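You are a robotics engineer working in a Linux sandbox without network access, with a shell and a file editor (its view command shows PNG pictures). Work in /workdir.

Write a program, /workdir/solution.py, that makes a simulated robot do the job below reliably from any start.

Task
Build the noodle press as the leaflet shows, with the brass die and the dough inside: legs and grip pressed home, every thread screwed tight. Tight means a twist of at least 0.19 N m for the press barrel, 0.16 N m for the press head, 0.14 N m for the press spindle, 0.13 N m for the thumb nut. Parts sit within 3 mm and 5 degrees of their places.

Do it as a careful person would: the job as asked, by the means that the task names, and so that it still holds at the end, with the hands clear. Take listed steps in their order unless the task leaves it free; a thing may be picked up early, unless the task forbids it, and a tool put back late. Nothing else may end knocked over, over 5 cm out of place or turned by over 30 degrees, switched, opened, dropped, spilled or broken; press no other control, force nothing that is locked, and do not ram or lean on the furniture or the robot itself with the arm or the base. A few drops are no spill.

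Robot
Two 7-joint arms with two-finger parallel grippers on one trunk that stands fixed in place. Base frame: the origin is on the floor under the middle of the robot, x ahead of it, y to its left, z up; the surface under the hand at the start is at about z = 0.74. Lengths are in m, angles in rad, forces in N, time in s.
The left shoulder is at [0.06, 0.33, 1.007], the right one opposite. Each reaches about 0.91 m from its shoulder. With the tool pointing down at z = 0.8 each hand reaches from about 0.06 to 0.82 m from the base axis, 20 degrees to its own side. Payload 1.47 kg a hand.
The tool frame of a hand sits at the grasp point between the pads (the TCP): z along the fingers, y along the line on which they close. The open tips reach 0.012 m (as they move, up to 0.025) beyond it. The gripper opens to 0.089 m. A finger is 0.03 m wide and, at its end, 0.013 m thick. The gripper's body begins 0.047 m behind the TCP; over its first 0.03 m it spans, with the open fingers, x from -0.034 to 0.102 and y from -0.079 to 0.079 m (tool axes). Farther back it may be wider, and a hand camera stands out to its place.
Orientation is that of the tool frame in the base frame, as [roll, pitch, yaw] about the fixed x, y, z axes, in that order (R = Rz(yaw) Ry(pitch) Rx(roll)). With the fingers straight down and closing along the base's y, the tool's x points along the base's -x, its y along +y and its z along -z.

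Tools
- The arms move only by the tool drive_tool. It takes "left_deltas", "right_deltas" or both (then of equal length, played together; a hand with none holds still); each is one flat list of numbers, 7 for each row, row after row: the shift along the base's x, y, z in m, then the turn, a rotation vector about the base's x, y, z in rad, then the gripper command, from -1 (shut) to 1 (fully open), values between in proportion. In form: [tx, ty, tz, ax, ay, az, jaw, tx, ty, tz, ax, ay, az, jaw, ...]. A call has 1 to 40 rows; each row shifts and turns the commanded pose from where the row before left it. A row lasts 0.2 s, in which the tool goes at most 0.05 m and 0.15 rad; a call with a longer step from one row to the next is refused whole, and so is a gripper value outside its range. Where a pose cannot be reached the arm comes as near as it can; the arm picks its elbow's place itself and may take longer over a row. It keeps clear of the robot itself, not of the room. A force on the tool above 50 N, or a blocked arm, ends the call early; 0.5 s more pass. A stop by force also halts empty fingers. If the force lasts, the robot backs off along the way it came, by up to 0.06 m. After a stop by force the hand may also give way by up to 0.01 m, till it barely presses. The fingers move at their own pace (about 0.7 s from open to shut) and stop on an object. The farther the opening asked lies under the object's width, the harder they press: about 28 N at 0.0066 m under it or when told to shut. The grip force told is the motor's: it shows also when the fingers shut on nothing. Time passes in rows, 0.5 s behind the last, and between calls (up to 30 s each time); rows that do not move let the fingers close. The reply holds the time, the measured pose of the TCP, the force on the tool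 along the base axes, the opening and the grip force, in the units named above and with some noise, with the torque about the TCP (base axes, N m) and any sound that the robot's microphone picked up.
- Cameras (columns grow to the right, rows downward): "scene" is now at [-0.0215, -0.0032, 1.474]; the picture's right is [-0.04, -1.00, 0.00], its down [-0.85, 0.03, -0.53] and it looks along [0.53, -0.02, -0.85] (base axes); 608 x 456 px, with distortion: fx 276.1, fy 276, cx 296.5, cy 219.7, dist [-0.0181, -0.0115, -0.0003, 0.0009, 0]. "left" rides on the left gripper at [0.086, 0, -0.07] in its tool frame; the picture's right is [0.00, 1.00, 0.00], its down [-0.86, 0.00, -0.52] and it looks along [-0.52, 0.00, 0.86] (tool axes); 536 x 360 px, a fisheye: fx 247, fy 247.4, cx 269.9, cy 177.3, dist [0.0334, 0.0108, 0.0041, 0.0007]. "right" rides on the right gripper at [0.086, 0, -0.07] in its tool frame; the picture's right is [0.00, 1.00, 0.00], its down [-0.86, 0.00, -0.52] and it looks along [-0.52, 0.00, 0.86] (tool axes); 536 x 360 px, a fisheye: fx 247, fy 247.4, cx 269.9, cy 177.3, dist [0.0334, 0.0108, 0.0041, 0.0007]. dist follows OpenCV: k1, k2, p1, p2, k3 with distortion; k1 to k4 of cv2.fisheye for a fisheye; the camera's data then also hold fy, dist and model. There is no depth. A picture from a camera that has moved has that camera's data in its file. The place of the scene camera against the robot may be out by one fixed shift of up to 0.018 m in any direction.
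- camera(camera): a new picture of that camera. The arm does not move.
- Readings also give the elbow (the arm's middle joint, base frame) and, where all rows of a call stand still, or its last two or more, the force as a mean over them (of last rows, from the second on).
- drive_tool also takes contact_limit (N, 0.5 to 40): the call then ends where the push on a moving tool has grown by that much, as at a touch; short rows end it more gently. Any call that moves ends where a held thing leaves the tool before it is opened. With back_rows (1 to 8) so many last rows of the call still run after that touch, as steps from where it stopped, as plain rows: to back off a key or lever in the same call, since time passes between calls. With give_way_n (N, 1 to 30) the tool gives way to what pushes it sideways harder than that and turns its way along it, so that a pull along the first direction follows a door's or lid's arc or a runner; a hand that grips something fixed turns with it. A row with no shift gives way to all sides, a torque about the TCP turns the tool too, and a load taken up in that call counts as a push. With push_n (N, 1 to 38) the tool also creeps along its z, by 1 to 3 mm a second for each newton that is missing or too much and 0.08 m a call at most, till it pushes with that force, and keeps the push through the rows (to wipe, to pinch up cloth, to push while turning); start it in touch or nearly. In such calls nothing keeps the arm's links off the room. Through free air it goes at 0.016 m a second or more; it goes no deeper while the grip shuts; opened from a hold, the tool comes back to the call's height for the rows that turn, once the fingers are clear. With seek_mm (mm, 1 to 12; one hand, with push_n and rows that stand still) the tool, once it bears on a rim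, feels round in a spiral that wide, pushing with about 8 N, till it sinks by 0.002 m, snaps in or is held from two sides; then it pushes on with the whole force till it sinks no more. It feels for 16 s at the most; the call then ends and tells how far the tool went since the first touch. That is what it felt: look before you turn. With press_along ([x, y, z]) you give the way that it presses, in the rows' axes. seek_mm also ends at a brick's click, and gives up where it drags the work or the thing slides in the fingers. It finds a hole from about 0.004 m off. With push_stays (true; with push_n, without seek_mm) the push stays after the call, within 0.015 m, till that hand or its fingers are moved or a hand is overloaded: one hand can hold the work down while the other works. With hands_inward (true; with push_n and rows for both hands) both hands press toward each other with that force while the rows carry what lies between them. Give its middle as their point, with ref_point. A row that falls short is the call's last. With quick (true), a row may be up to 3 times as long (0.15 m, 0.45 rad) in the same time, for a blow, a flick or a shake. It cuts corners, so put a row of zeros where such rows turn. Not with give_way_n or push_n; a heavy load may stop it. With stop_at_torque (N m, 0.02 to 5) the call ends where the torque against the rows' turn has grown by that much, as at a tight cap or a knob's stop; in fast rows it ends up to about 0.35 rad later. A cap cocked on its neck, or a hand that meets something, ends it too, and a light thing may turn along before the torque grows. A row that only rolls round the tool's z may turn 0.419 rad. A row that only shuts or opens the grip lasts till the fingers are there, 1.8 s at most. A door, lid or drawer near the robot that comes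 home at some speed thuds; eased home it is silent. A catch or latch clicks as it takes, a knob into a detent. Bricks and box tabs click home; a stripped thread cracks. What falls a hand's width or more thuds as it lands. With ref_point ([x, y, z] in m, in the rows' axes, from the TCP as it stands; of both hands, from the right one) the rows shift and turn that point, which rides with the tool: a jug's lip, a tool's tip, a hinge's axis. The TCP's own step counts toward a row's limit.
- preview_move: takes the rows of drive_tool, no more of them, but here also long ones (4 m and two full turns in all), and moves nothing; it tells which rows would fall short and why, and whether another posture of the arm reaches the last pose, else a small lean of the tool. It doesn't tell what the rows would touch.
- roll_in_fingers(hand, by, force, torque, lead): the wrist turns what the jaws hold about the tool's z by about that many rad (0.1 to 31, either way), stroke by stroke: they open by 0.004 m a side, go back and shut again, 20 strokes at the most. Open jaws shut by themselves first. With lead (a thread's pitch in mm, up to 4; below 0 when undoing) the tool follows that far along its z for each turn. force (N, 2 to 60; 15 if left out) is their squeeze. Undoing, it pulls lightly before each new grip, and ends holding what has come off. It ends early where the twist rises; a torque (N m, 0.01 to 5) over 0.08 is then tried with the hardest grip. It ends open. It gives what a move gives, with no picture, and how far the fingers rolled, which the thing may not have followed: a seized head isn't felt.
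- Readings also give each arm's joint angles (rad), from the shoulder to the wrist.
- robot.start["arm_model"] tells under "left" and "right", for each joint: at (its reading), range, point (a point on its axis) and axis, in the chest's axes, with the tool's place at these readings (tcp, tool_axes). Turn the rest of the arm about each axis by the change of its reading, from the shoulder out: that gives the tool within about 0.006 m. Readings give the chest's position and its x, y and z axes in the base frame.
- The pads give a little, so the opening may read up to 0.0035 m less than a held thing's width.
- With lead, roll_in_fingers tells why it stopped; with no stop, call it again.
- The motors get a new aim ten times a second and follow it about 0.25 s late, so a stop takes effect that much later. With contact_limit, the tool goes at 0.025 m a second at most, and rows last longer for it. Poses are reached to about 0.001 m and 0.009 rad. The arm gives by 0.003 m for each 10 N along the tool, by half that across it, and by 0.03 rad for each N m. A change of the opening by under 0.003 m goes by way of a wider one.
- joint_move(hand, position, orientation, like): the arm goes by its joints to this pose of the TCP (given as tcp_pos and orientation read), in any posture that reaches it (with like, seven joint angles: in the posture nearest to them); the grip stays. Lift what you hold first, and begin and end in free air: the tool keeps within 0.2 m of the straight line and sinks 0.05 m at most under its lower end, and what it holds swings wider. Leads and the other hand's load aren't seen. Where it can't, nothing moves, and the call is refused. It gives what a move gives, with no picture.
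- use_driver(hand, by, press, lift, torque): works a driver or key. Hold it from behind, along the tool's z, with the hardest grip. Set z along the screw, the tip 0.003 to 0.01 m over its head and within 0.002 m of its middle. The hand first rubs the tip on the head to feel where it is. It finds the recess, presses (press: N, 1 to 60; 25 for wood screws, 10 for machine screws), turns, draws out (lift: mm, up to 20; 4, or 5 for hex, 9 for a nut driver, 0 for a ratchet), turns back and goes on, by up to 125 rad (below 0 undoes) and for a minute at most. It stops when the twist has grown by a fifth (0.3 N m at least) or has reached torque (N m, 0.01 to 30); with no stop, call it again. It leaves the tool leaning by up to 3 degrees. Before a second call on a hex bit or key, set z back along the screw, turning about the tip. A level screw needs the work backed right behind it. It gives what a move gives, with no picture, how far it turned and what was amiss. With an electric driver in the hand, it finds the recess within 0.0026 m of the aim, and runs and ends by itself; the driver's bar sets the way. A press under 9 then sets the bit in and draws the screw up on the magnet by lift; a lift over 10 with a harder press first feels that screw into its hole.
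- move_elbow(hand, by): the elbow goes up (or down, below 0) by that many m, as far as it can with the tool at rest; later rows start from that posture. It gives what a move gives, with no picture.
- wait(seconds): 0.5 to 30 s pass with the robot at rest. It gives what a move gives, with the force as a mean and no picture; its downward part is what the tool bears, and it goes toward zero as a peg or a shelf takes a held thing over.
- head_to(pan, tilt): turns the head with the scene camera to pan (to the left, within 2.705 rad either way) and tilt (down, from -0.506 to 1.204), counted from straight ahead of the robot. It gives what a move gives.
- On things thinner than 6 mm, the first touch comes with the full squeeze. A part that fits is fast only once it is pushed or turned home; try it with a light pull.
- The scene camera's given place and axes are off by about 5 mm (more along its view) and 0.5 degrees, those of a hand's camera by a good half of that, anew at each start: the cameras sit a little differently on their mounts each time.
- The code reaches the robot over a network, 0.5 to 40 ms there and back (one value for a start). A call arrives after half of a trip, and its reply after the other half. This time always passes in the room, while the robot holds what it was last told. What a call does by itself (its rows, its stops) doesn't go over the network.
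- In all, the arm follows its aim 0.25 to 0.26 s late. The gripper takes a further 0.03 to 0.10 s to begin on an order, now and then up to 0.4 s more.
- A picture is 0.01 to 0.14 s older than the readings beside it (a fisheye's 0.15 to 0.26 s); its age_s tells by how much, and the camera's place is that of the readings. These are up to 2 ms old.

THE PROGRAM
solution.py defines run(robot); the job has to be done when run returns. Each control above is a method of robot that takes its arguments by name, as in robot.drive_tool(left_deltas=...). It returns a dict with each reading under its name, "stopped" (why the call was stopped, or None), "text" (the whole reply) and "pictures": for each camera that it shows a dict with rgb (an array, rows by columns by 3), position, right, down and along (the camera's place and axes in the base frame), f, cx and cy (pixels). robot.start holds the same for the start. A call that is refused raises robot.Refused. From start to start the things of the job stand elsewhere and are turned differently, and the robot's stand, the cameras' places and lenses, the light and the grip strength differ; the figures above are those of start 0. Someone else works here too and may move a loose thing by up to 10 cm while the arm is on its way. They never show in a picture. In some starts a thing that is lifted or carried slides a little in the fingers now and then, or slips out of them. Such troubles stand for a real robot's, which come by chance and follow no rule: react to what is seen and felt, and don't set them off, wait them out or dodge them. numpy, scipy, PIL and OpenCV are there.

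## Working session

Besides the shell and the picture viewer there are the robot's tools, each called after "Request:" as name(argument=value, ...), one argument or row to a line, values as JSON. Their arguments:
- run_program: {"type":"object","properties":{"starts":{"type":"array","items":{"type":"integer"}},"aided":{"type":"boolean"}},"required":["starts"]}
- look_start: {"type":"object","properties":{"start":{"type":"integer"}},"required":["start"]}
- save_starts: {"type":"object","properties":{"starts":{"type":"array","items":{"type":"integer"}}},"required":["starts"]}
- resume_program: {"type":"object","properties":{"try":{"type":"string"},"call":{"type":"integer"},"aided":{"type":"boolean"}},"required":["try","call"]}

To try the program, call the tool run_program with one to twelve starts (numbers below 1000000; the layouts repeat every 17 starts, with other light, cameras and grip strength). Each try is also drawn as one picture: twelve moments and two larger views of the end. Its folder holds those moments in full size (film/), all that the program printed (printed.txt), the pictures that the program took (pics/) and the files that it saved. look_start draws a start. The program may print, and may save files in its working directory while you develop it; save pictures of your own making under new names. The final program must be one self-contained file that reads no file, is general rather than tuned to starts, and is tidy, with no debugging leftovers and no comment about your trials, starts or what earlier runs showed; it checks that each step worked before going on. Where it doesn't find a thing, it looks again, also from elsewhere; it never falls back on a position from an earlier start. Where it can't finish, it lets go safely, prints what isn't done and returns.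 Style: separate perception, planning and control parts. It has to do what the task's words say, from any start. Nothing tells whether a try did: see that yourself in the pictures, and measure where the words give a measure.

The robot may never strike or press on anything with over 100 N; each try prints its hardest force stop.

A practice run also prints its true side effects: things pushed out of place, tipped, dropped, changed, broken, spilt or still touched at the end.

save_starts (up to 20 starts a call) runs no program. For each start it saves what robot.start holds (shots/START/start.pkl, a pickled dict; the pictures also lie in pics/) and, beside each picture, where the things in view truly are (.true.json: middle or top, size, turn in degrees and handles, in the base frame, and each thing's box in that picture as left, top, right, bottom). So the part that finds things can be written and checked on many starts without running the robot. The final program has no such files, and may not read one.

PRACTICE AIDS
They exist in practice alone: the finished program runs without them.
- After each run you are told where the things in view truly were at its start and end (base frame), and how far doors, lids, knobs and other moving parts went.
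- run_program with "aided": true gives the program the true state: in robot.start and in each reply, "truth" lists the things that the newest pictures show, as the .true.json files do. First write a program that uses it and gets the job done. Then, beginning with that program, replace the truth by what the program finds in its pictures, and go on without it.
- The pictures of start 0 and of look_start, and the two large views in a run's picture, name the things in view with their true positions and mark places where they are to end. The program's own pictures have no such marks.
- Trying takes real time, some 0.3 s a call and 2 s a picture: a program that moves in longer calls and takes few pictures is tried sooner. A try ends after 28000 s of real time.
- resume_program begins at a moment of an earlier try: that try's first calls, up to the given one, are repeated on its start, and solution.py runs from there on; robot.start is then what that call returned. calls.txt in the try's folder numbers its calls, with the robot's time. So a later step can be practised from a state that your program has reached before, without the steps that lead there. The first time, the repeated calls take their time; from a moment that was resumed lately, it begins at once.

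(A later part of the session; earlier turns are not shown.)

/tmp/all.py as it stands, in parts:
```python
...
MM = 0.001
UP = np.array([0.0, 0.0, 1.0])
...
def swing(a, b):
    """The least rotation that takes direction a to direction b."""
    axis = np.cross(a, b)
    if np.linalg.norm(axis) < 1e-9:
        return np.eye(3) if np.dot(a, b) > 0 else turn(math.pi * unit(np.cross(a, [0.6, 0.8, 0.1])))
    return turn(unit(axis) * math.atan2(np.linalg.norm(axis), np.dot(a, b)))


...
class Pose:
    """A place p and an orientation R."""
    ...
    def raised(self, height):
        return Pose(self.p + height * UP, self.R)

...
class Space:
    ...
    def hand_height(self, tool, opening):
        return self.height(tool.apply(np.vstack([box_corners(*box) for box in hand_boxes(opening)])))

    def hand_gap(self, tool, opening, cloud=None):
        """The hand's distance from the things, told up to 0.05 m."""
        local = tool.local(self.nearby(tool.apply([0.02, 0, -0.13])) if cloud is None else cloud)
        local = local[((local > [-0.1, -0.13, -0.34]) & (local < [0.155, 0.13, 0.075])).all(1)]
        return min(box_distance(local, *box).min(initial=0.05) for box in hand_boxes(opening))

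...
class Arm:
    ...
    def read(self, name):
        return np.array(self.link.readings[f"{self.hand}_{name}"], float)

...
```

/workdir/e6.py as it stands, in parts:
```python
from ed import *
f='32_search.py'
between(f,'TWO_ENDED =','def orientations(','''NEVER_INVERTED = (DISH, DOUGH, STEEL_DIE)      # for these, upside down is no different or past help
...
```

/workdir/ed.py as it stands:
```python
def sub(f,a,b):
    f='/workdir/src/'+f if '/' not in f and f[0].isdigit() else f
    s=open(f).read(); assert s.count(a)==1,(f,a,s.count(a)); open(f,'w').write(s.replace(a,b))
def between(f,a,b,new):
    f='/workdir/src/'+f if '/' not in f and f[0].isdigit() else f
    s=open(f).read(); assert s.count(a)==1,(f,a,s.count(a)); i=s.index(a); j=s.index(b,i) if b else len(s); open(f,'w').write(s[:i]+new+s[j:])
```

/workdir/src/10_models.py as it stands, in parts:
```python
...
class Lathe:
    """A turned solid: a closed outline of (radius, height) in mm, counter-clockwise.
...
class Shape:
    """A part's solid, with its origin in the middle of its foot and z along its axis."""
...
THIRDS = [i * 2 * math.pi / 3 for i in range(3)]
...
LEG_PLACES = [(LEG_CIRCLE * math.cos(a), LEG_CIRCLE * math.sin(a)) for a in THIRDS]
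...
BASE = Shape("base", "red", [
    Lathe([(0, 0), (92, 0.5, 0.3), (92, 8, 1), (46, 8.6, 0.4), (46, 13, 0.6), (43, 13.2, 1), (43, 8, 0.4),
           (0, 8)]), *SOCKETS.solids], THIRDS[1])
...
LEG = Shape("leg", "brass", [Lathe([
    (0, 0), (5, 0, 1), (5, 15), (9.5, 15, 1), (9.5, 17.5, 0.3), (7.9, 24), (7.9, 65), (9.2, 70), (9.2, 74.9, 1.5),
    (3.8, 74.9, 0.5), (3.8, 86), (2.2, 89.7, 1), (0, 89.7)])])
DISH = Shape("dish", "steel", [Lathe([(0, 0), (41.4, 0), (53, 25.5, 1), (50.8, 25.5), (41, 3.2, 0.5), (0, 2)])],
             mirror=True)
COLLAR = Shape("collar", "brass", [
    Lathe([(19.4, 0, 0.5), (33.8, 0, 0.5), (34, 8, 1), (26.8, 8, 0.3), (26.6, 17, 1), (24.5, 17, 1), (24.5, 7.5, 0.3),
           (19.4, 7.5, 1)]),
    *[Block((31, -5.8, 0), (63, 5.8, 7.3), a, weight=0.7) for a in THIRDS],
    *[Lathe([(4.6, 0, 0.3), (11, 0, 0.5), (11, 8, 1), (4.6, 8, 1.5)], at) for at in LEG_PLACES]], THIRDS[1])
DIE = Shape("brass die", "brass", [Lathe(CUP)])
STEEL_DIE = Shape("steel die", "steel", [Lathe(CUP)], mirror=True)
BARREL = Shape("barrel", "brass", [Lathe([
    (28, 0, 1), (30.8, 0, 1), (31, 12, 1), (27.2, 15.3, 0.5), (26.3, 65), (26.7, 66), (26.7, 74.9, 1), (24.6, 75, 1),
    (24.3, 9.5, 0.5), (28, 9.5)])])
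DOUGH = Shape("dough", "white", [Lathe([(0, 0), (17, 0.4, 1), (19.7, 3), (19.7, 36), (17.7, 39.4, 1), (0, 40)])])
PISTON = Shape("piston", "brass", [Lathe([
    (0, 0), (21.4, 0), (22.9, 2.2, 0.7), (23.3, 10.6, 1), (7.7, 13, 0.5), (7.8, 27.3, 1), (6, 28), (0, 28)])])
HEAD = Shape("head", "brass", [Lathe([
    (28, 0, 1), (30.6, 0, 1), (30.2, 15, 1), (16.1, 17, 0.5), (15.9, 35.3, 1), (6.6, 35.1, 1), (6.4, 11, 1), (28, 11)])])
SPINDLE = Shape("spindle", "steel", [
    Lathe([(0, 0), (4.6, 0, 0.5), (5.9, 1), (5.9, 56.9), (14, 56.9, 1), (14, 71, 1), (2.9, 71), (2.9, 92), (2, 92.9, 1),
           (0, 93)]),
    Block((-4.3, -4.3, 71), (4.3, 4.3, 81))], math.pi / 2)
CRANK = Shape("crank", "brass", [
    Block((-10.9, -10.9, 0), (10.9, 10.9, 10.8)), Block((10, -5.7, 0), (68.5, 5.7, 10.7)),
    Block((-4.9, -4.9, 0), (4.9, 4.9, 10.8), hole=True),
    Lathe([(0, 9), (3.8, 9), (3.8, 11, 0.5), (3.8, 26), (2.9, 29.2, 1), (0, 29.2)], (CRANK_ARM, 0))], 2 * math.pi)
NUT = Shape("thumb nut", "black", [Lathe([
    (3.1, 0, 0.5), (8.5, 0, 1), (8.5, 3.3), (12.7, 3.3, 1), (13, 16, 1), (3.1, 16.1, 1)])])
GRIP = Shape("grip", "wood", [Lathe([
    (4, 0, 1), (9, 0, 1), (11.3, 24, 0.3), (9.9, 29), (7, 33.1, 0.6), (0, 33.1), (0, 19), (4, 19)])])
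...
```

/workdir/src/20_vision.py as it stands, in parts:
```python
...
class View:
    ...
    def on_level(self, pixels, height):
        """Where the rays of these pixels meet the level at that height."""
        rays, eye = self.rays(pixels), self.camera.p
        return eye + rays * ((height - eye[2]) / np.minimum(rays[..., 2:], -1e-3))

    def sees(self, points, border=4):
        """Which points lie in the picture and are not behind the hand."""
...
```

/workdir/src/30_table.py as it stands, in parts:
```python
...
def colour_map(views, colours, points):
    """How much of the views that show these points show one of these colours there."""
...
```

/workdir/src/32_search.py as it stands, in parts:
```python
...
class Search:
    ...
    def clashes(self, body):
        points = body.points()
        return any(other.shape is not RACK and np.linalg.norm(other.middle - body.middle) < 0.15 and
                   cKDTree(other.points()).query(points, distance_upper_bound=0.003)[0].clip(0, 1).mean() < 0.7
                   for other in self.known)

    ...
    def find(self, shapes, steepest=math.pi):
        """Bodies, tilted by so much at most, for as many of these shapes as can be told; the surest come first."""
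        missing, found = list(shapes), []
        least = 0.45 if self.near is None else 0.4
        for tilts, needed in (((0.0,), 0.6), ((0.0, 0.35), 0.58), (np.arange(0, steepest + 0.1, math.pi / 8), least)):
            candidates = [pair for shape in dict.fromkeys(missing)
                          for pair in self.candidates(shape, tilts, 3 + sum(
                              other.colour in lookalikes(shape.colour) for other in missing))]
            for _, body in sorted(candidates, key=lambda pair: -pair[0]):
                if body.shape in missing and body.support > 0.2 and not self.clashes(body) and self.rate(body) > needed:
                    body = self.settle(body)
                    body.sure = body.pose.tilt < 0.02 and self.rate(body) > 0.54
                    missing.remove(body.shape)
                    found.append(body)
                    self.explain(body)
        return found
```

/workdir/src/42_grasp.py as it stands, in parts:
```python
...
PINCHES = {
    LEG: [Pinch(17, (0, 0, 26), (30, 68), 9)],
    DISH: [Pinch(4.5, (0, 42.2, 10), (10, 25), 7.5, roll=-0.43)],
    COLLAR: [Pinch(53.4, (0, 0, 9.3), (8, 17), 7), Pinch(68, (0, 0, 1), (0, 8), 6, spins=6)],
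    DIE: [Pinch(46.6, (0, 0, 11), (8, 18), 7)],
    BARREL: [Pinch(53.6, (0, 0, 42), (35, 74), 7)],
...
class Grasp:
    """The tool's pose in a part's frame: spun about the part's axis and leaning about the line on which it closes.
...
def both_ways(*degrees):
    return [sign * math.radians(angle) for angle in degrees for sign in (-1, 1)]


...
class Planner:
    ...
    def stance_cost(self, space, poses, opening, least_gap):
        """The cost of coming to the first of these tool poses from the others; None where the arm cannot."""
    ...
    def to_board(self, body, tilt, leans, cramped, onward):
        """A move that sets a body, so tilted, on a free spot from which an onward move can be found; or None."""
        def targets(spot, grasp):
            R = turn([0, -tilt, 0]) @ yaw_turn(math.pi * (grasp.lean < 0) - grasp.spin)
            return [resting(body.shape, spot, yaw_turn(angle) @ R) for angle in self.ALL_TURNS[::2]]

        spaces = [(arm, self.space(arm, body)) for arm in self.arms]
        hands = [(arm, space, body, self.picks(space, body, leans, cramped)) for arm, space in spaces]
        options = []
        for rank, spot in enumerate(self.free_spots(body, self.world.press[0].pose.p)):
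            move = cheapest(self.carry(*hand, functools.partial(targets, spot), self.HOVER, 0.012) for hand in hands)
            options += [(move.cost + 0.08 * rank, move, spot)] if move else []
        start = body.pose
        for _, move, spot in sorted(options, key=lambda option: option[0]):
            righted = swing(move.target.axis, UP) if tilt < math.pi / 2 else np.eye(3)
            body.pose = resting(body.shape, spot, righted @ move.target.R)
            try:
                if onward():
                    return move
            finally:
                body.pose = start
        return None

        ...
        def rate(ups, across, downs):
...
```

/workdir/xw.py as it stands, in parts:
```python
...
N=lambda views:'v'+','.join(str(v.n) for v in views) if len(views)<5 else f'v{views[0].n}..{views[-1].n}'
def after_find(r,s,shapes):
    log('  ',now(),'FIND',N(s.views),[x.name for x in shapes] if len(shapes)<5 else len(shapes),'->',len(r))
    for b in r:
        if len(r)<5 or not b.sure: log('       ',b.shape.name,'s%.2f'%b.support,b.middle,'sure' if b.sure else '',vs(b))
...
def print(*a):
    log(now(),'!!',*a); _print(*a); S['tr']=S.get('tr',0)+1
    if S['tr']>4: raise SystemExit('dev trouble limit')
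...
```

```bash
cd /workdir && cat src/10_models.py; sed -n 1,120p src/20_vision.py; cat src/30_table.py
```

```text
# ======================================================================================
# MODELS
# ======================================================================================

class Lathe:
    """A turned solid: a closed outline of (radius, height) in mm, counter-clockwise.

    A corner with a third number shows as an edge in pictures, with that weight.
    """

    CELL = 0.1 * MM

    def __init__(self, outline, at=(0.0, 0.0)):
        self.outline = np.array([corner[:2] for corner in outline], float) * MM
        self.weights = [corner[2] if len(corner) > 2 else 0 for corner in outline]
        self.at, self.hole = np.array(at, float) * MM, False
        radius, (low, high) = self.outline[:, 0].max(), np.sort(self.outline[:, 1])[[0, -1]]
        self.low, self.high = np.r_[self.at - radius, low], np.r_[self.at + radius, high]

    def section(self):
        """A picture of how deep each point of the cut through the axis lies inside, with a border of 1 mm."""
        shift = np.array([self.outline[:, 0].max(), -self.low[2]]) + MM
        size = np.array([self.high[2] + shift[1] + MM, 2 * shift[0]]) / self.CELL
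        inside = np.zeros(size.astype(int), np.uint8)
        for half in self.outline, self.outline[::-1] * [-1, 1]:
            cv2.fillPoly(inside, [np.round((half + shift) / self.CELL).astype(np.int32)], 1)
        return cv2.distanceTransform(inside, cv2.DIST_L2, 5) * self.CELL

    def contains(self, points, margin):
        """Which points lie at least that deep inside."""
        radii = np.linalg.norm(points[..., :2] - self.at, axis=-1)
        rows = (points[..., 2] - self.low[2] + MM) / self.CELL
        columns = (radii + self.outline[:, 0].max() + MM) / self.CELL
        return self.section[np.clip(rows, 0, self.section.shape[0] - 1).astype(int),
                            np.clip(columns, 0, self.section.shape[1] - 1).astype(int)] > margin

    def edges(self, spacing):
        """Points, tangents and weights along the marked corners."""
        for (radius, height), weight in zip(self.outline, self.weights):
            if weight:
                count = max(12, int(2 * math.pi * radius / spacing))
                angle = np.arange(count) * 2 * math.pi / count
                cos, sin, one = np.cos(angle), np.sin(angle), np.ones(count)
                yield (np.c_[self.at[0] + radius * cos, self.at[1] + radius * sin, height * one],
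                       np.c_[-sin, cos, 0 * one], weight * one)

    def flanks(self, spacing):
        """Rows (x, y, radius, height, slope) along the outer sides, for their outlines."""
        for (r0, z0), (r1, z1) in zip(self.outline, np.roll(self.outline, -1, axis=0)):
            if z1 - z0 > 2.5 * MM:
                count = max(1, int((z1 - z0 - MM) / spacing))
                for share in (np.arange(count) + 0.5) / count:
                    yield (*self.at, r0 + share * (r1 - r0), z0 + share * (z1 - z0), (r1 - r0) / (z1 - z0))

    def surface(self, spacing):
        """Points and outward normals all over the solid."""
        for start, end in zip(self.outline, np.roll(self.outline, -1, axis=0)):
            length = np.linalg.norm(end - start)
            if length < 1e-6 or max(start[0], end[0]) == 0:
                continue
            outward, upward = (end - start)[::-1] * [1, -1] / length
            rings = max(1, round(length / spacing))
            for share in (np.arange(rings) + 0.5) / rings:
                radius, height = start + share * (end - start)
                count = max(3, round(2 * math.pi * radius * length / rings / spacing ** 2))
                angle = (np.arange(count) + share * 7) * 2 * math.pi / count
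                cos, sin, one = np.cos(angle), np.sin(angle), np.ones(count)
                yield (np.c_[self.at[0] + radius * cos, self.at[1] + radius * sin, height * one],
                       np.c_[outward * cos, outward * sin, upward * one])


class Block:
    """A box between two corners in mm, turned by yaw about the part's axis; or a box-shaped hole."""

    def __init__(self, low, high, yaw=0.0, hole=False, weight=1.0):
        self.start, self.end = np.array(low, float) * MM, np.array(high, float) * MM
        self.R, self.hole, self.weight = yaw_turn(yaw), hole, weight
        corners = box_corners(self.start, self.end) @ self.R.T
        self.low, self.high = corners.min(0), corners.max(0)

    def contains(self, points, margin):
        local = points @ self.R
        return ((local > self.start + margin) & (local < self.end - margin)).all(-1)

    def edges(self, spacing):
        for axis in range(3):
            length = self.end[axis] - self.start[axis]
            count = max(1, int(length / spacing))
            for corner in range(8):
                if not corner >> axis & 1:
                    points = np.tile(np.where([corner & 1, corner & 2, corner & 4], self.end, self.start), (count, 1))
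                    points[:, axis] += (np.arange(count) + 0.5) / count * length
                    yield points @ self.R.T, np.tile(self.R[:, axis], (count, 1)), np.full(count, self.weight)

    def flanks(self, spacing):
        return ()

    def surface(self, spacing):
        if self.hole:
            return
        counts = np.maximum(1, np.round((self.end - self.start) / spacing)).astype(int)
        lines = [a + (np.arange(n) + 0.5) / n * (b - a) for a, b, n in zip(self.start, self.end, counts)]
        for axis in range(3):
            for sign, level in ((-1, self.start), (1, self.end)):
                grid = np.meshgrid(*[level[i] if i == axis else lines[i] for i in range(3)])
                points = np.stack(grid, -1).reshape(-1, 3)
                yield points @ self.R.T, np.tile(sign * self.R[:, axis], (len(points), 1))


class Shape:
    """A part's solid, with its origin in the middle of its foot and z along its axis."""

    def __init__(self, name, colour, solids, period=0.0, mirror=False):
        self.name, self.colour, self.solids = name, colour, solids
        self.period = period    # the turn about z after which it looks alike; 0 for a round part
        self.mirror = mirror    # a cup whose outer wall mirrors the board, so that only its mouth shows
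        self.low = np.min([solid.low for solid in solids], 0)
        self.high = np.max([solid.high for solid in solids], 0)
        self.height = self.high[2]
        self.middle = np.array([0, 0, self.height / 2]) if period < 6 else (self.low + self.high) / 2
        self.cell = max(0.4 * MM, (self.high - self.low).max() / 260)
        self.spacing = float(np.clip((self.high - self.low).max() / 60, 1.3 * MM, 6 * MM))
        self._samples = {}

    def voxels(self):
        counts = np.ceil((self.high - self.low) / self.cell).astype(int) + 2
        lines = [self.low[i] + (np.arange(counts[i]) - 0.5) * self.cell for i in range(3)]
        voxels, margin = np.zeros(counts, bool), 0.95 * self.cell
        for solid in self.solids:
            x, y, z = (slice(*np.searchsorted(lines[i], [solid.low[i] - MM, solid.high[i] + MM])) for i in range(3))
            layer = np.stack(np.meshgrid(0.0, lines[1][y], lines[2][z], indexing="ij"), -1)[0]
            for i in range(x.start, x.stop):
                layer[..., 0] = lines[0][i]
                if solid.hole:
                    voxels[i, y, z] &= ~solid.contains(layer, -margin)
                else:
                    voxels[i, y, z] |= solid.contains(layer, margin)
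        return voxels

    def inside(self, points):
        index = ((points - self.low) / self.cell + 1).astype(np.int32)
        return self.voxels[tuple(np.clip(index[..., i], 0, self.voxels.shape[i] - 1) for i in range(3))]

    def samples(self, coarse=1):
        """Edge points with their tangents and weights, and flank rows."""
        if coarse not in self._samples:
            spacing = self.spacing * coarse
            edges = [edge for solid in self.solids for edge in solid.edges(spacing)]
            points, tangents, weights = (np.concatenate(column) for column in zip(*edges))
            free = ~self.inside(points)
            flanks = np.array([row for solid in self.solids for row in solid.flanks(spacing)]).reshape(-1, 5)
            self._samples[coarse] = points[free], tangents[free], weights[free], flanks[:0] if self.mirror else flanks
        return self._samples[coarse]

    def surface(self):
        """Points all over the part."""
        if "surface" not in self._samples:
            patches = [patch for solid in self.solids for patch in solid.surface(2 * self.spacing)]
            points, normals = (np.concatenate(column) for column in zip(*patches))
            free = ~self.inside(points + normals * MM)
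            self._samples["surface"] = points[free]
        return self._samples["surface"]

    def coloured(self):
        """Points that fill the silhouette in which the part shows its colour."""
        return self.surface() * [1, 1, 0] + self.height * UP if self.mirror else self.surface()

    def hides(self, points, eye, skip=1.0 * MM):
        """Which points, in the part's frame, its solid hides from the eye."""
        ways = unit(eye - points)
        with np.errstate(divide="ignore", invalid="ignore"):
            near, far = np.sort([(self.low - points) / ways, (self.high - points) / ways], axis=0)
        enter = np.maximum(np.nanmax(near, 1), skip)
        leave = np.minimum(np.nanmin(far, 1), np.linalg.norm(eye - points, axis=1))
        hidden, through = np.zeros(len(points), bool), leave > enter
        if through.any():
            lengths = (leave - enter)[through]
            shares = np.linspace(0, 1, int(np.clip(lengths.max() / (1.2 * MM), 4, 70)), dtype=np.float32)
            steps = (enter[through, None] + lengths[:, None] * shares).astype(np.float32)
            rays = points[through, None].astype(np.float32) + steps[..., None] * ways[through, None].astype(np.float32)
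            hidden[through] = self.inside(rays).any(1)
        return hidden


THIRDS = [i * 2 * math.pi / 3 for i in range(3)]
LEG_CIRCLE = 71.8
LEG_PLACES = [(LEG_CIRCLE * math.cos(a), LEG_CIRCLE * math.sin(a)) for a in THIRDS]
CRANK_ARM = 61.0
CUP = [(0, 0), (23.1, 0.5, 1), (23.2, 18, 1), (21.7, 18.1, 1), (21.5, 2.8, 0.3), (0, 2.8)]

SOCKETS = Shape("sockets", "red", [
    Lathe([(5.4, 8), (11.4, 8), (11.4, 9, 0.4), (10.6, 25.8, 1), (5.4, 25.6, 1.5)], at) for at in LEG_PLACES], THIRDS[1])
BASE = Shape("base", "red", [
    Lathe([(0, 0), (92, 0.5, 0.3), (92, 8, 1), (46, 8.6, 0.4), (46, 13, 0.6), (43, 13.2, 1), (43, 8, 0.4),
           (0, 8)]), *SOCKETS.solids], THIRDS[1])
BASE_PLATE = 8 * MM     # the thickness of its plate
LEG = Shape("leg", "brass", [Lathe([
    (0, 0), (5, 0, 1), (5, 15), (9.5, 15, 1), (9.5, 17.5, 0.3), (7.9, 24), (7.9, 65), (9.2, 70), (9.2, 74.9, 1.5),
    (3.8, 74.9, 0.5), (3.8, 86), (2.2, 89.7, 1), (0, 89.7)])])
DISH = Shape("dish", "steel", [Lathe([(0, 0), (41.4, 0), (53, 25.5, 1), (50.8, 25.5), (41, 3.2, 0.5), (0, 2)])],
             mirror=True)
COLLAR = Shape("collar", "brass", [
    Lathe([(19.4, 0, 0.5), (33.8, 0, 0.5), (34, 8, 1), (26.8, 8, 0.3), (26.6, 17, 1), (24.5, 17, 1), (24.5, 7.5, 0.3),
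           (19.4, 7.5, 1)]),
    *[Block((31, -5.8, 0), (63, 5.8, 7.3), a, weight=0.7) for a in THIRDS],
    *[Lathe([(4.6, 0, 0.3), (11, 0, 0.5), (11, 8, 1), (4.6, 8, 1.5)], at) for at in LEG_PLACES]], THIRDS[1])
DIE = Shape("brass die", "brass", [Lathe(CUP)])
STEEL_DIE = Shape("steel die", "steel", [Lathe(CUP)], mirror=True)
BARREL = Shape("barrel", "brass", [Lathe([
    (28, 0, 1), (30.8, 0, 1), (31, 12, 1), (27.2, 15.3, 0.5), (26.3, 65), (26.7, 66), (26.7, 74.9, 1), (24.6, 75, 1),
    (24.3, 9.5, 0.5), (28, 9.5)])])
DOUGH = Shape("dough", "white", [Lathe([(0, 0), (17, 0.4, 1), (19.7, 3), (19.7, 36), (17.7, 39.4, 1), (0, 40)])])
PISTON = Shape("piston", "brass", [Lathe([
    (0, 0), (21.4, 0), (22.9, 2.2, 0.7), (23.3, 10.6, 1), (7.7, 13, 0.5), (7.8, 27.3, 1), (6, 28), (0, 28)])])
HEAD = Shape("head", "brass", [Lathe([
    (28, 0, 1), (30.6, 0, 1), (30.2, 15, 1), (16.1, 17, 0.5), (15.9, 35.3, 1), (6.6, 35.1, 1), (6.4, 11, 1), (28, 11)])])
SPINDLE = Shape("spindle", "steel", [
    Lathe([(0, 0), (4.6, 0, 0.5), (5.9, 1), (5.9, 56.9), (14, 56.9, 1), (14, 71, 1), (2.9, 71), (2.9, 92), (2, 92.9, 1),
           (0, 93)]),
    Block((-4.3, -4.3, 71), (4.3, 4.3, 81))], math.pi / 2)
CRANK = Shape("crank", "brass", [
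    Block((-10.9, -10.9, 0), (10.9, 10.9, 10.8)), Block((10, -5.7, 0), (68.5, 5.7, 10.7)),
    Block((-4.9, -4.9, 0), (4.9, 4.9, 10.8), hole=True),
    Lathe([(0, 9), (3.8, 9), (3.8, 11, 0.5), (3.8, 26), (2.9, 29.2, 1), (0, 29.2)], (CRANK_ARM, 0))], 2 * math.pi)
NUT = Shape("thumb nut", "black", [Lathe([
    (3.1, 0, 0.5), (8.5, 0, 1), (8.5, 3.3), (12.7, 3.3, 1), (13, 16, 1), (3.1, 16.1, 1)])])
GRIP = Shape("grip", "wood", [Lathe([
    (4, 0, 1), (9, 0, 1), (11.3, 24, 0.3), (9.9, 29), (7, 33.1, 0.6), (0, 33.1), (0, 19), (4, 19)])])
RACK = Shape("rack", "brown", [Block((-30, -135, 0), (30, 135, 30))], math.pi)
RACK_HOLES = 15 * MM     # the height of the floors of its holes
BOARD = Shape("board", "green", [Block((-175, -430, 0), (175, 430, 10), weight=0.4)], math.pi)
LOOSE_PARTS = [BASE, DISH, COLLAR, LEG, LEG, LEG, BARREL, HEAD, PISTON, DIE, CRANK, DOUGH, STEEL_DIE, SPINDLE, NUT, GRIP]


class Step:
    """A step of the leaflet: a part goes to its seat on a parent. Places and heights are in mm.

    entry: the height over the seat at which the two first overlap.
    rest: the height over the seat at which the part is let go, or at which its thread begins.
    joint: "laid", "let in" (it sinks the rest of the way by itself), "pressed" or "screwed".
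    """

    def __init__(self, shape, parent, seat, entry, joint="laid", rest=0.0, pitch=0.0, twist=0.0):
        self.shape, self.parent, self.joint = shape, parent, joint
        self.seat, self.entry, self.rest = Pose(np.array(seat) * MM), entry * MM, rest * MM
        self.pitch, self.twist = pitch, twist


STEPS = [
    *[Step(LEG, BASE, (*place, 12), 14, "pressed") for place in LEG_PLACES],
    Step(DISH, BASE, (0, 0, 9.6), 4),
    Step(COLLAR, BASE, (0, 0, 86.5), 15),
    Step(DIE, COLLAR, (0, 0, 7.5), 10),
    Step(BARREL, COLLAR, (0, 0, 8), 18, "screwed", rest=6, pitch=3, twist=0.19),
    Step(DOUGH, BARREL, (0, 0, 3.5), 72, "let in", rest=46),
    Step(PISTON, BARREL, (0, 0, 43.5), 32, "let in", rest=15),
    Step(HEAD, BARREL, (0, 0, 65), 10, "screwed", rest=5, pitch=3, twist=0.16),
    Step(SPINDLE, HEAD, (0, 0, 7), 28.5, "screwed", rest=12, pitch=1.75, twist=0.14),
    Step(CRANK, SPINDLE, (0, 0, 71.5), 21.5),
    Step(NUT, SPINDLE, (0, 0, 82.5), 10.5, "screwed", rest=6.5, pitch=1, twist=0.13),
    Step(GRIP, CRANK, (CRANK_ARM, 0, 11), 18, "pressed"),
]

# Each material's colours against the board's green, as a mixture of normal spreads. A row holds the share, then the
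# means and the spreads of: log of red over green, log of blue over green, log of brightness.
COLOURS = {
    "green": [(0.93, 0.0, 0.0, 0.0, 0.04, 0.03, 0.14), (0.07, 0.06, -0.02, -0.4, 0.06, 0.06, 0.35)],
    "leaf": [(1.0, -0.07, -0.45, -0.05, 0.06, 0.14, 0.2)],
    "table": [(0.66, 0.42, -0.19, 0.33, 0.04, 0.04, 0.14), (0.34, 0.37, -0.1, 0.45, 0.05, 0.04, 0.16)],
    "brown": [(0.5, 0.45, -0.14, 0.0, 0.05, 0.05, 0.16), (0.5, 0.52, -0.23, -0.1, 0.04, 0.06, 0.27)],
    "wood": [(0.55, 0.53, -0.41, -0.38, 0.06, 0.08, 0.3), (0.45, 0.48, -0.27, 0.15, 0.06, 0.07, 0.18)],
    "red": [(0.54, 0.89, 0.02, -0.09, 0.13, 0.05, 0.22), (0.46, 0.68, 0.08, 0.15, 0.12, 0.05, 0.17)],
    "brass": [(0.33, 0.41, -0.67, 0.15, 0.06, 0.11, 0.23), (0.27, 0.32, -0.47, 0.44, 0.07, 0.13, 0.32),
              (0.15, 0.6, -1.24, -0.7, 0.08, 0.28, 0.2), (0.15, 0.49, -0.87, -0.31, 0.08, 0.17, 0.2),
              (0.1, 0.3, -0.85, -0.7, 0.1, 0.3, 0.25)],
    "steel": [(0.7, 0.22, 0.05, 0.44, 0.045, 0.05, 0.22), (0.15, 0.18, 0.0, -0.05, 0.06, 0.06, 0.26),
              (0.15, 0.16, 0.11, 0.99, 0.05, 0.04, 0.24)],
    "white": [(0.65, 0.2, 0.06, 0.93, 0.04, 0.04, 0.18), (0.35, 0.2, 0.0, 0.35, 0.045, 0.05, 0.28)],
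    "black": [(0.7, 0.19, 0.1, -0.2, 0.05, 0.05, 0.25), (0.3, 0.14, 0.04, -0.85, 0.09, 0.06, 0.4)],
    "blue": [(1.0, -0.6, 0.4, 0.1, 0.35, 0.15, 0.4)],
    "other": [(1.0, 0.3, -0.2, 0.0, 0.5, 0.7, 0.9)],
}
LOOKALIKES = [{"steel", "white", "black"}, {"wood", "brown"}]

# ======================================================================================
# PERCEPTION
# ======================================================================================

def tip_reach(opening):
    """How far the fingertips reach beyond the TCP at this opening."""
    return float(np.interp(opening, [0, 0.012, 0.025, 0.04, 0.055, 0.07, 0.089],
                           [0.0252, 0.0253, 0.0251, 0.0241, 0.0222, 0.0187, 0.0122]))


def finger_boxes(opening):
    """Boxes (low corner, high corner) of the fingers and the gripper's body, in the tool frame."""
    tip, inner = tip_reach(opening), opening / 2
    one_side = [((-0.0155, inner, tip - 0.046), (0.0155, inner + 0.0075, tip)),
                ((-0.009, inner, tip - 0.046), (0.009, inner + 0.013, tip - 0.008)),
                ((-0.015, inner + 0.001, -0.06), (0.015, inner + 0.036, tip - 0.044))]
    boxes = [(np.array(low), np.array(high)) for low, high in one_side]
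    boxes += [(np.array([low[0], -high[1], low[2]]), np.array([high[0], -low[1], high[2]])) for low, high in boxes]
    return boxes + [(np.array([-0.034, -0.058, -0.16]), np.array([0.036, 0.058, -0.045]))]


class Mount:
    """What is learnt about a hand camera."""

    def __init__(self):
        self.fix = Pose()       # the correction of its given pose, in its own axes
        self.green = None       # the board's colour as it shows it

    def balance(self, views):
        colours = np.vstack([view.colours()[::3, ::3].reshape(-1, 3) for view in views])
        colours = colours[(colours[:, 0] < -0.04) & (np.abs(colours[:, 1] + 0.17) < 0.2) & (colours[:, 2] > 3)]
        self.green = np.median(colours, 0)
        for _ in range(4):
            self.green = np.median(colours[(np.abs(colours - self.green) < [0.08, 0.08, 0.5]).all(1)], 0)


def lookalikes(colour):
    return next((group for group in LOOKALIKES if colour in group), {colour})


class View:
    """One picture of a hand camera."""

    def __init__(self, picture, tool, opening, mount):
        self.rgb, self.tool, self.opening, self.mount = picture["rgb"], tool, opening, mount
        axes = np.array([picture["right"], picture["down"], picture["along"]]).T
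        self.given = Pose(picture["position"], Rotation.from_matrix(axes).as_matrix())
        self.focal = np.array([picture["f"], picture["fy"]])
        self.centre = np.array([picture["cx"], picture["cy"]]) - 0.5     # pixels are counted from their middles here
        self.dist = np.array(picture["dist"])
        self.size = np.array(self.rgb.shape[1::-1])
        # Brightness and two colour differences, on a scale on which shade counts little.
        red, green, blue = np.moveaxis(np.sqrt(self.rgb.astype(np.float32) + 6), 2, 0)
        self.tone = np.dstack([0.3 * red + 0.55 * green + 0.15 * blue,
                               cv2.GaussianBlur(0.9 * (red - green), None, 0.6),
                               cv2.GaussianBlur(0.6 * ((red + green) / 2 - blue), None, 0.6)])

    @property
    def camera(self):
        return self.given @ self.mount.fix

    def _bend(self, angle):
        square = angle * angle
        k = self.dist
        return 1 + square * (k[0] + square * (k[1] + square * (k[2] + square * k[3])))

    def project(self, points):
        local = self.camera.local(points)
        off = np.hypot(local[..., 0], local[..., 1]) + 1e-12
        angle = np.minimum(np.arctan2(off, local[..., 2]), 1.5)
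        return local[..., :2] * (angle * self._bend(angle) / off)[..., None] * self.focal + self.centre

    def rays(self, pixels):
        flat = (np.asarray(pixels, float) - self.centre) / self.focal
        bent = np.linalg.norm(flat, axis=-1, keepdims=True) + 1e-12
        angle = bent
        for _ in range(8):
            angle = bent / self._bend(angle)
        return np.concatenate([flat / bent * np.sin(angle), np.cos(angle)], -1) @ self.camera.R.T

    def on_level(self, pixels, height):
        """Where the rays of these pixels meet the level at that height."""
        rays, eye = self.rays(pixels), self.camera.p
        return eye + rays * ((height - eye[2]) / np.minimum(rays[..., 2:], -1e-3))

    def sees(self, points, border=4):
        """Which points lie in the picture and are not behind the hand."""
        pixels = self.project(points)
        seen = ((pixels > border) & (pixels < self.size - 1 - border)).all(-1)
        seen &= np.linalg.norm((pixels - self.centre) / self.focal, axis=-1) < 1.08
        eye = self.tool.local(self.camera.p)
        ways = self.tool.local(points) - eye
        ways[np.abs(ways) < 1e-9] = 1e-9
        for low, high in finger_boxes(self.opening):
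            a, b = (low - 0.0007 - eye) / ways, (high + 0.0007 - eye) / ways
            enter, leave = np.minimum(a, b).max(-1), np.maximum(a, b).min(-1)
            seen &= ~((enter < leave) & (enter < 1) & (leave > 0))
        return seen

    def open_pixels(self):
        """1 where the picture shows the room, 0 where it shows the hand or the lens's rim."""
        pixels = np.stack(np.meshgrid(*[np.arange(1.5, size, 4) for size in self.size]), -1)
        seen = self.sees(self.camera.p + self.rays(pixels), 0).astype(np.float32)
        return cv2.resize(cv2.erode(seen, np.ones((3, 3))), tuple(self.size), interpolation=cv2.INTER_NEAREST)

    def colours(self):
        logs = np.log(cv2.GaussianBlur(self.rgb.astype(np.float32), None, 0.5) + 8)
        return np.dstack([logs[..., 0] - logs[..., 1], logs[..., 2] - logs[..., 1], logs.mean(2)])

    def chances(self):
        planes = np.moveaxis(self.colours() - self.mount.green, 2, 0).astype(np.float32)

        def density(share, means, spreads):
            squares = sum(((plane - mean) / spread) ** 2 for plane, mean, spread in zip(planes, means, spreads))
            return share / math.prod(spreads) * np.exp(-0.5 * squares)

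        likelihoods = {name: sum(density(row[0], row[1:4], row[4:]) for row in rows) for name, rows in COLOURS.items()}
        chances = {}
TABLE = 0.74


def level_grid(low, high, cell, height):
    """Points on a level; rows run along x and columns along y."""
    x, y = np.meshgrid(np.arange(low[0], high[0], cell), np.arange(low[1], high[1], cell), indexing="ij")
    return np.dstack([x, y, np.full(x.shape, height)])


def nearest_views(views, point, count=6):
    """The nearest of the views that show a point."""
    showing = [view for view in views if view.sees(point[None])[0]]
    return sorted(showing, key=lambda view: np.linalg.norm(view.camera.p - point))[:count]


def colour_map(views, colours, points):
    """How much of the views that show these points show one of these colours there."""
    total = weight = 0.0
    for view in views:
        pixels = view.project(points)
        steep = unit(view.camera.p - points)[..., 2] ** 2
        seen = view.sample(view.open_pixels, pixels, cv2.BORDER_CONSTANT) * steep
        total = total + seen * sum(view.sample(view.chance(colour), pixels) for colour in colours)
        weight = weight + seen
    return total / (weight + 0.1)


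def fit_slab(shape, views, points, mask, foot):
    """The body of a long box whose top face is the largest patch of the mask."""
    labels, count = ndimage.label(ndimage.binary_opening(mask, iterations=2))
    if not count:
        return None
    patch = points[labels == 1 + np.bincount(labels.ravel())[1:].argmax()][:, :2]
    centre, sides, degrees = cv2.minAreaRect((patch / MM).astype(np.float32))
    if abs(max(sides) * MM / (2 * shape.high[1]) - 1) > 0.25:
        return None
    yaw = wrap(math.radians(degrees + 90 * (sides[0] > sides[1])), math.pi)
    body = Body(shape, Pose([centre[0] * MM, centre[1] * MM, foot], yaw_turn(yaw)))
    refine([([body], views, STANDING)], reaches=(4, 4, 3, 3, 2, 1.5, 1))
    return body


def find_board(views):
    points = level_grid((0.1, -0.75), (0.95, 0.8), 0.004, TABLE + BOARD.height)
    return fit_slab(BOARD, views, points, colour_map(views, ("green", "leaf"), points) > 0.4, TABLE)


def find_rack(views, board):
    points = board.pose.apply(level_grid(BOARD.low, BOARD.high, 0.003, BOARD.height + RACK.height))
    mask = ndimage.binary_closing(colour_map(views, ("brown", "table"), points) > 0.55, iterations=3)
    return fit_slab(RACK, views, points, mask, board.top[2])


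def find_base(views, board):
    """The base, told by its red rim, which stays in sight round whatever stands on it."""
    cell = 0.003
    points = board.pose.apply(level_grid(BOARD.low, BOARD.high, cell, BOARD.height + BASE_PLATE))
    beyond = np.hypot(*np.mgrid[-36:37, -36:37]) * cell - BASE.high[0]
    rim = -np.sign(beyond) * (np.abs(beyond) < 0.012)
    scores = cv2.filter2D(colour_map(views, ("red",), points), -1, rim / np.sum(rim > 0), borderType=cv2.BORDER_CONSTANT)
    if scores.max() < 0.3:
        return None
    base = Body(BASE, Pose([*points.reshape(-1, 3)[scores.argmax(), :2], board.top[2]]))
    views = nearest_views(views, base.middle)
    refine([([base], views, STANDING)], (2.5, 2, 1.5, 1), coarse=2)
    sockets = best_fit(Body(SOCKETS, base.pose), spun(base.pose, BASE.period, 30), views[:4], TURNING, (2.5, 2, 1.5, 1))
    return best_fit(base, [Pose(base.pose.p, yaw_turn(sockets.pose.yaw))], views, STANDING)


def find_clutter(views, board):
    """Points on the outer faces of what stands round the board: the leaflet behind it and the tray beside it."""
    cell, faces = 0.008, []
    local = level_grid((-0.3, -0.6), (0.5, 0.7), cell, 0.0)
    points = board.pose.apply(local)
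    behind = (local[..., 0] > BOARD.high[0]) & (local[..., 1] > BOARD.low[1] - 0.02)
    for colours, where, height, slope in ((("white",), behind, 0.28, 2.7), (("blue",), local[..., 0] < 1, 0.08, 8.0)):
        mask = ndimage.binary_closing((colour_map(views, colours, points) > 0.5) & where, iterations=3)
        mask = ndimage.binary_opening(ndimage.binary_fill_holes(mask), iterations=3)
        tops = np.minimum(ndimage.distance_transform_edt(mask) * cell * slope, height)
        lows = ndimage.minimum_filter(tops, 3)
        faces += [points[mask] + (lows + share * (tops - lows))[mask][:, None] * UP for share in (0.1, 0.4, 0.7, 1.0)]
    return np.vstack(faces)
```

```bash
cd /workdir && awk 'length>120{print FILENAME":"FNR": "$0}' src/*.py; cat src/*.py > /tmp/all.py; python3 - <<'E'
import re,ast,collections
s=open('/tmp/all.py').read(); t=ast.parse(s)
names=set()
for n in ast.walk(t):
    if isinstance(n,(ast.FunctionDef,ast.ClassDef)): names.add(n.name)
    if isinstance(n,ast.Name) and isinstance(n.ctx,ast.Store): names.add(n.id)
    if isinstance(n,ast.Attribute) and isinstance(n.ctx,ast.Store): names.add(n.attr)
    if isinstance(n,ast.arg): names.add(n.arg)
print([n for n in names if len(re.findall(r'\b'+n+r'\b',s))<2])
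E
python3 -m pyflakes /tmp/all.py 2>&1 | head; cat devtail.py
```

```text
src/10_models.py:194:     Lathe([(5.4, 8), (11.4, 8), (11.4, 9, 0.4), (10.6, 25.8, 1), (5.4, 25.6, 1.5)], at) for at in LEG_PLACES], THIRDS[1])
src/10_models.py:218:     (28, 0, 1), (30.6, 0, 1), (30.2, 15, 1), (16.1, 17, 0.5), (15.9, 35.3, 1), (6.6, 35.1, 1), (6.4, 11, 1), (28, 11)])])
src/10_models.py:234: LOOSE_PARTS = [BASE, DISH, COLLAR, LEG, LEG, LEG, BARREL, HEAD, PISTON, DIE, CRANK, DOUGH, STEEL_DIE, SPINDLE, NUT, GRIP]
src/30_table.py:60:     scores = cv2.filter2D(colour_map(views, ("red",), points), -1, rim / np.sum(rim > 0), borderType=cv2.BORDER_CONSTANT)
src/42_grasp.py:116:         barred = any(kinematics is space.kinematics and np.linalg.norm(tool.p - pose.p) < 0.04 and tool.axis @ pose.axis > 0.95
src/42_grasp.py:142:             if (grasp.hold >= 0.004 and min(space.hand_height(tool, grasp.width), space.hand_height(tool, grasp.opening)) > MM
src/42_grasp.py:273:                 cost = self.stance_cost(space, [tool.raised(drop), tool.raised(drop + 0.04)], arm.opening + 0.008, 0.003)
src/42_grasp.py:290:             for aside, lean, flip in itertools.product([0] + both_ways(10, 20, 35, 50), (0.45, 0.6, 0.75), (0, math.pi)):
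src/60_build.py:388:         on_seat = Pose(seat.p + Grasp(body.shape, PINCHES[body.shape][0]).tool.p, swing(arm.pose.axis, -UP) @ arm.pose.R)
['on_level', '__matmul__']
python3.13: No module named pyflakes
# ---- dev helpers
import time,pickle,traceback,os,json
T0=time.time()
np.set_printoptions(precision=3,suppress=True,linewidth=200)
def log(*a):
    with open('log.txt','a') as f: f.write(' '.join(map(str,a))+'\n')
NAMES={'press base':BASE,'noodle dish':DISH,'three-armed collar':COLLAR,'brass die':DIE,'rice dough':DOUGH,'piston':PISTON,'crank':CRANK,'press leg':LEG,'press barrel':BARREL,'press head':HEAD,'press spindle':SPINDLE,'thumb nut':NUT,'wooden grip':GRIP,'steel die':STEEL_DIE}
def said(l):
    return ' | '.join(x.split('; the commanded')[0] for x in l['text'].split('\n') if not x.startswith(('time','left_','right_','chest','head pan','left joints','right joints')))
```

```bash
cd /workdir && export OMP_NUM_THREADS=1 OPENBLAS_NUM_THREADS=1 && cp -r src src_bak_2230 && grep -n "on_level" *.py | head -3; python3 - <<'E'
from ed import *
between('20_vision.py','    def on_level(','    def sees(','')
sub('10_models.py','''SOCKETS = Shape("sockets", "red", [
    Lathe([(5.4, 8), (11.4, 8), (11.4, 9, 0.4), (10.6, 25.8, 1), (5.4, 25.6, 1.5)], at) for at in LEG_PLACES], THIRDS[1])''','''SOCKET = [(5.4, 8), (11.4, 8), (11.4, 9, 0.4), (10.6, 25.8, 1), (5.4, 25.6, 1.5)]

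SOCKETS = Shape("sockets", "red", [Lathe(SOCKET, at) for at in LEG_PLACES], THIRDS[1])''')
sub('10_models.py','''(21.5, 2.8, 0.3), (0, 2.8)]

SOCKET =''','''(21.5, 2.8, 0.3), (0, 2.8)]
SOCKET =''')
sub('10_models.py','''(6.6, 35.1, 1), (6.4, 11, 1), (28, 11)])])''','''(6.6, 35.1, 1), (6.4, 11, 1),
    (28, 11)])])''')
sub('10_models.py','''LOOSE_PARTS = [BASE, DISH, COLLAR, LEG, LEG, LEG, BARREL, HEAD, PISTON, DIE, CRANK, DOUGH, STEEL_DIE, SPINDLE, NUT, GRIP]''','''LOOSE_PARTS = [BASE, DISH, COLLAR, LEG, LEG, LEG, BARREL, HEAD, PISTON, DIE, CRANK, DOUGH, STEEL_DIE, SPINDLE, NUT,
               GRIP]''')
sub('30_table.py','''    scores = cv2.filter2D(colour_map(views, ("red",), points), -1, rim / np.sum(rim > 0), borderType=cv2.BORDER_CONSTANT)
''','''    redness = colour_map(views, ("red",), points)
    scores = cv2.filter2D(redness, -1, rim / np.sum(rim > 0), borderType=cv2.BORDER_CONSTANT)
''')
sub('42_grasp.py','''        barred = any(kinematics is space.kinematics and np.linalg.norm(tool.p - pose.p) < 0.04 and tool.axis @ pose.axis > 0.95
                     for (kinematics, tool), pose in itertools.product(self.shortfalls, poses))
''','''        barred = any(np.linalg.norm(tool.p - pose.p) < 0.04 and tool.axis @ pose.axis > 0.95
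                     for kinematics, tool in self.shortfalls if kinematics is space.kinematics for pose in poses)
''')
sub('42_grasp.py','''            if (grasp.hold >= 0.004 and min(space.hand_height(tool, grasp.width), space.hand_height(tool, grasp.opening)) > MM
                    and space.hand_gap(tool, grasp.opening) > 0.002
''','''            if (grasp.hold >= 0.004 and space.hand_height(tool, grasp.width) > MM
                    and space.hand_height(tool, grasp.opening) > MM and space.hand_gap(tool, grasp.opening) > 0.002
''')
sub('42_grasp.py','''                cost = self.stance_cost(space, [tool.raised(drop), tool.raised(drop + 0.04)], arm.opening + 0.008, 0.003)
''','''                way = [tool.raised(drop), tool.raised(drop + 0.04)]
                cost = self.stance_cost(space, way, arm.opening + 0.008, 0.003)
''')
sub('42_grasp.py','''        options = []
        for arm in self.arms:
            space = self.space(arm, dish)
            for aside, lean, flip in itertools.product([0] + both_ways(10, 20, 35, 50), (0.45, 0.6, 0.75), (0, math.pi)):
''','''        asides, options = [0] + both_ways(10, 20, 35, 50), []
        for arm in self.arms:
            space = self.space(arm, dish)
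            for aside, lean, flip in itertools.product(asides, (0.45, 0.6, 0.75), (0, math.pi)):
''')
sub('60_build.py','''        on_seat = Pose(seat.p + Grasp(body.shape, PINCHES[body.shape][0]).tool.p, swing(arm.pose.axis, -UP) @ arm.pose.R)
''','''        straight = Grasp(body.shape, PINCHES[body.shape][0])
        on_seat = Pose(seat.p + straight.tool.p, swing(arm.pose.axis, -UP) @ arm.pose.R)
''')
sub('32_search.py','''                if body.shape in missing and body.support > 0.2 and not self.clashes(body) and self.rate(body) > needed:''','''                if body.shape in missing and body.support > 0.2 and not self.clashes(body) and self.rate(body) > needed:''')
import glob,re
for f in sorted(glob.glob('src/*.py')):
    s=open(f).read().strip('\n')+'\n\n\n'
    s=re.sub(r'(# =+\n)\n(?=(def|class) )',r'\1\n\n',s)
    open(f,'w').write(s if '60_' not in f else s.rstrip('\n')+'\n')
E
awk 'length>120{print FILENAME":"FNR": "$0}' src/*.py; ./mk.sh xw.py xi.py; grep -n "def after_find" xw.py; sed -i 's/def after_find(r,s,shapes):/def after_find(r,s,shapes,**k):/' xw.py; ./mk.sh xw.py xi.py;  timeout 500 python3 mock.py 5 2>&1 | tail -3
```

```text
solution.py:469:    def on_level(self, pixels, height):
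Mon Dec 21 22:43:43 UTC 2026
49:def after_find(r,s,shapes):
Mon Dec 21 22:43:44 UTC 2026
LAYOUT 5 missing [] survey t 40
   leg[l c-1.2] leg[l c-1.2] leg[l c-1.2] dish[l c0.7] collar[l c-0.7] brass die[r c0.9] barrel[r c-1.2] dough[r c0.7] piston[r c1.1] head[l c-0.8] spindle[l c-1.2] crank[r c0.8] thumb nut[r c0.1 d-4] grip[r c-0.6]
   robot s 410 cpu 30
```

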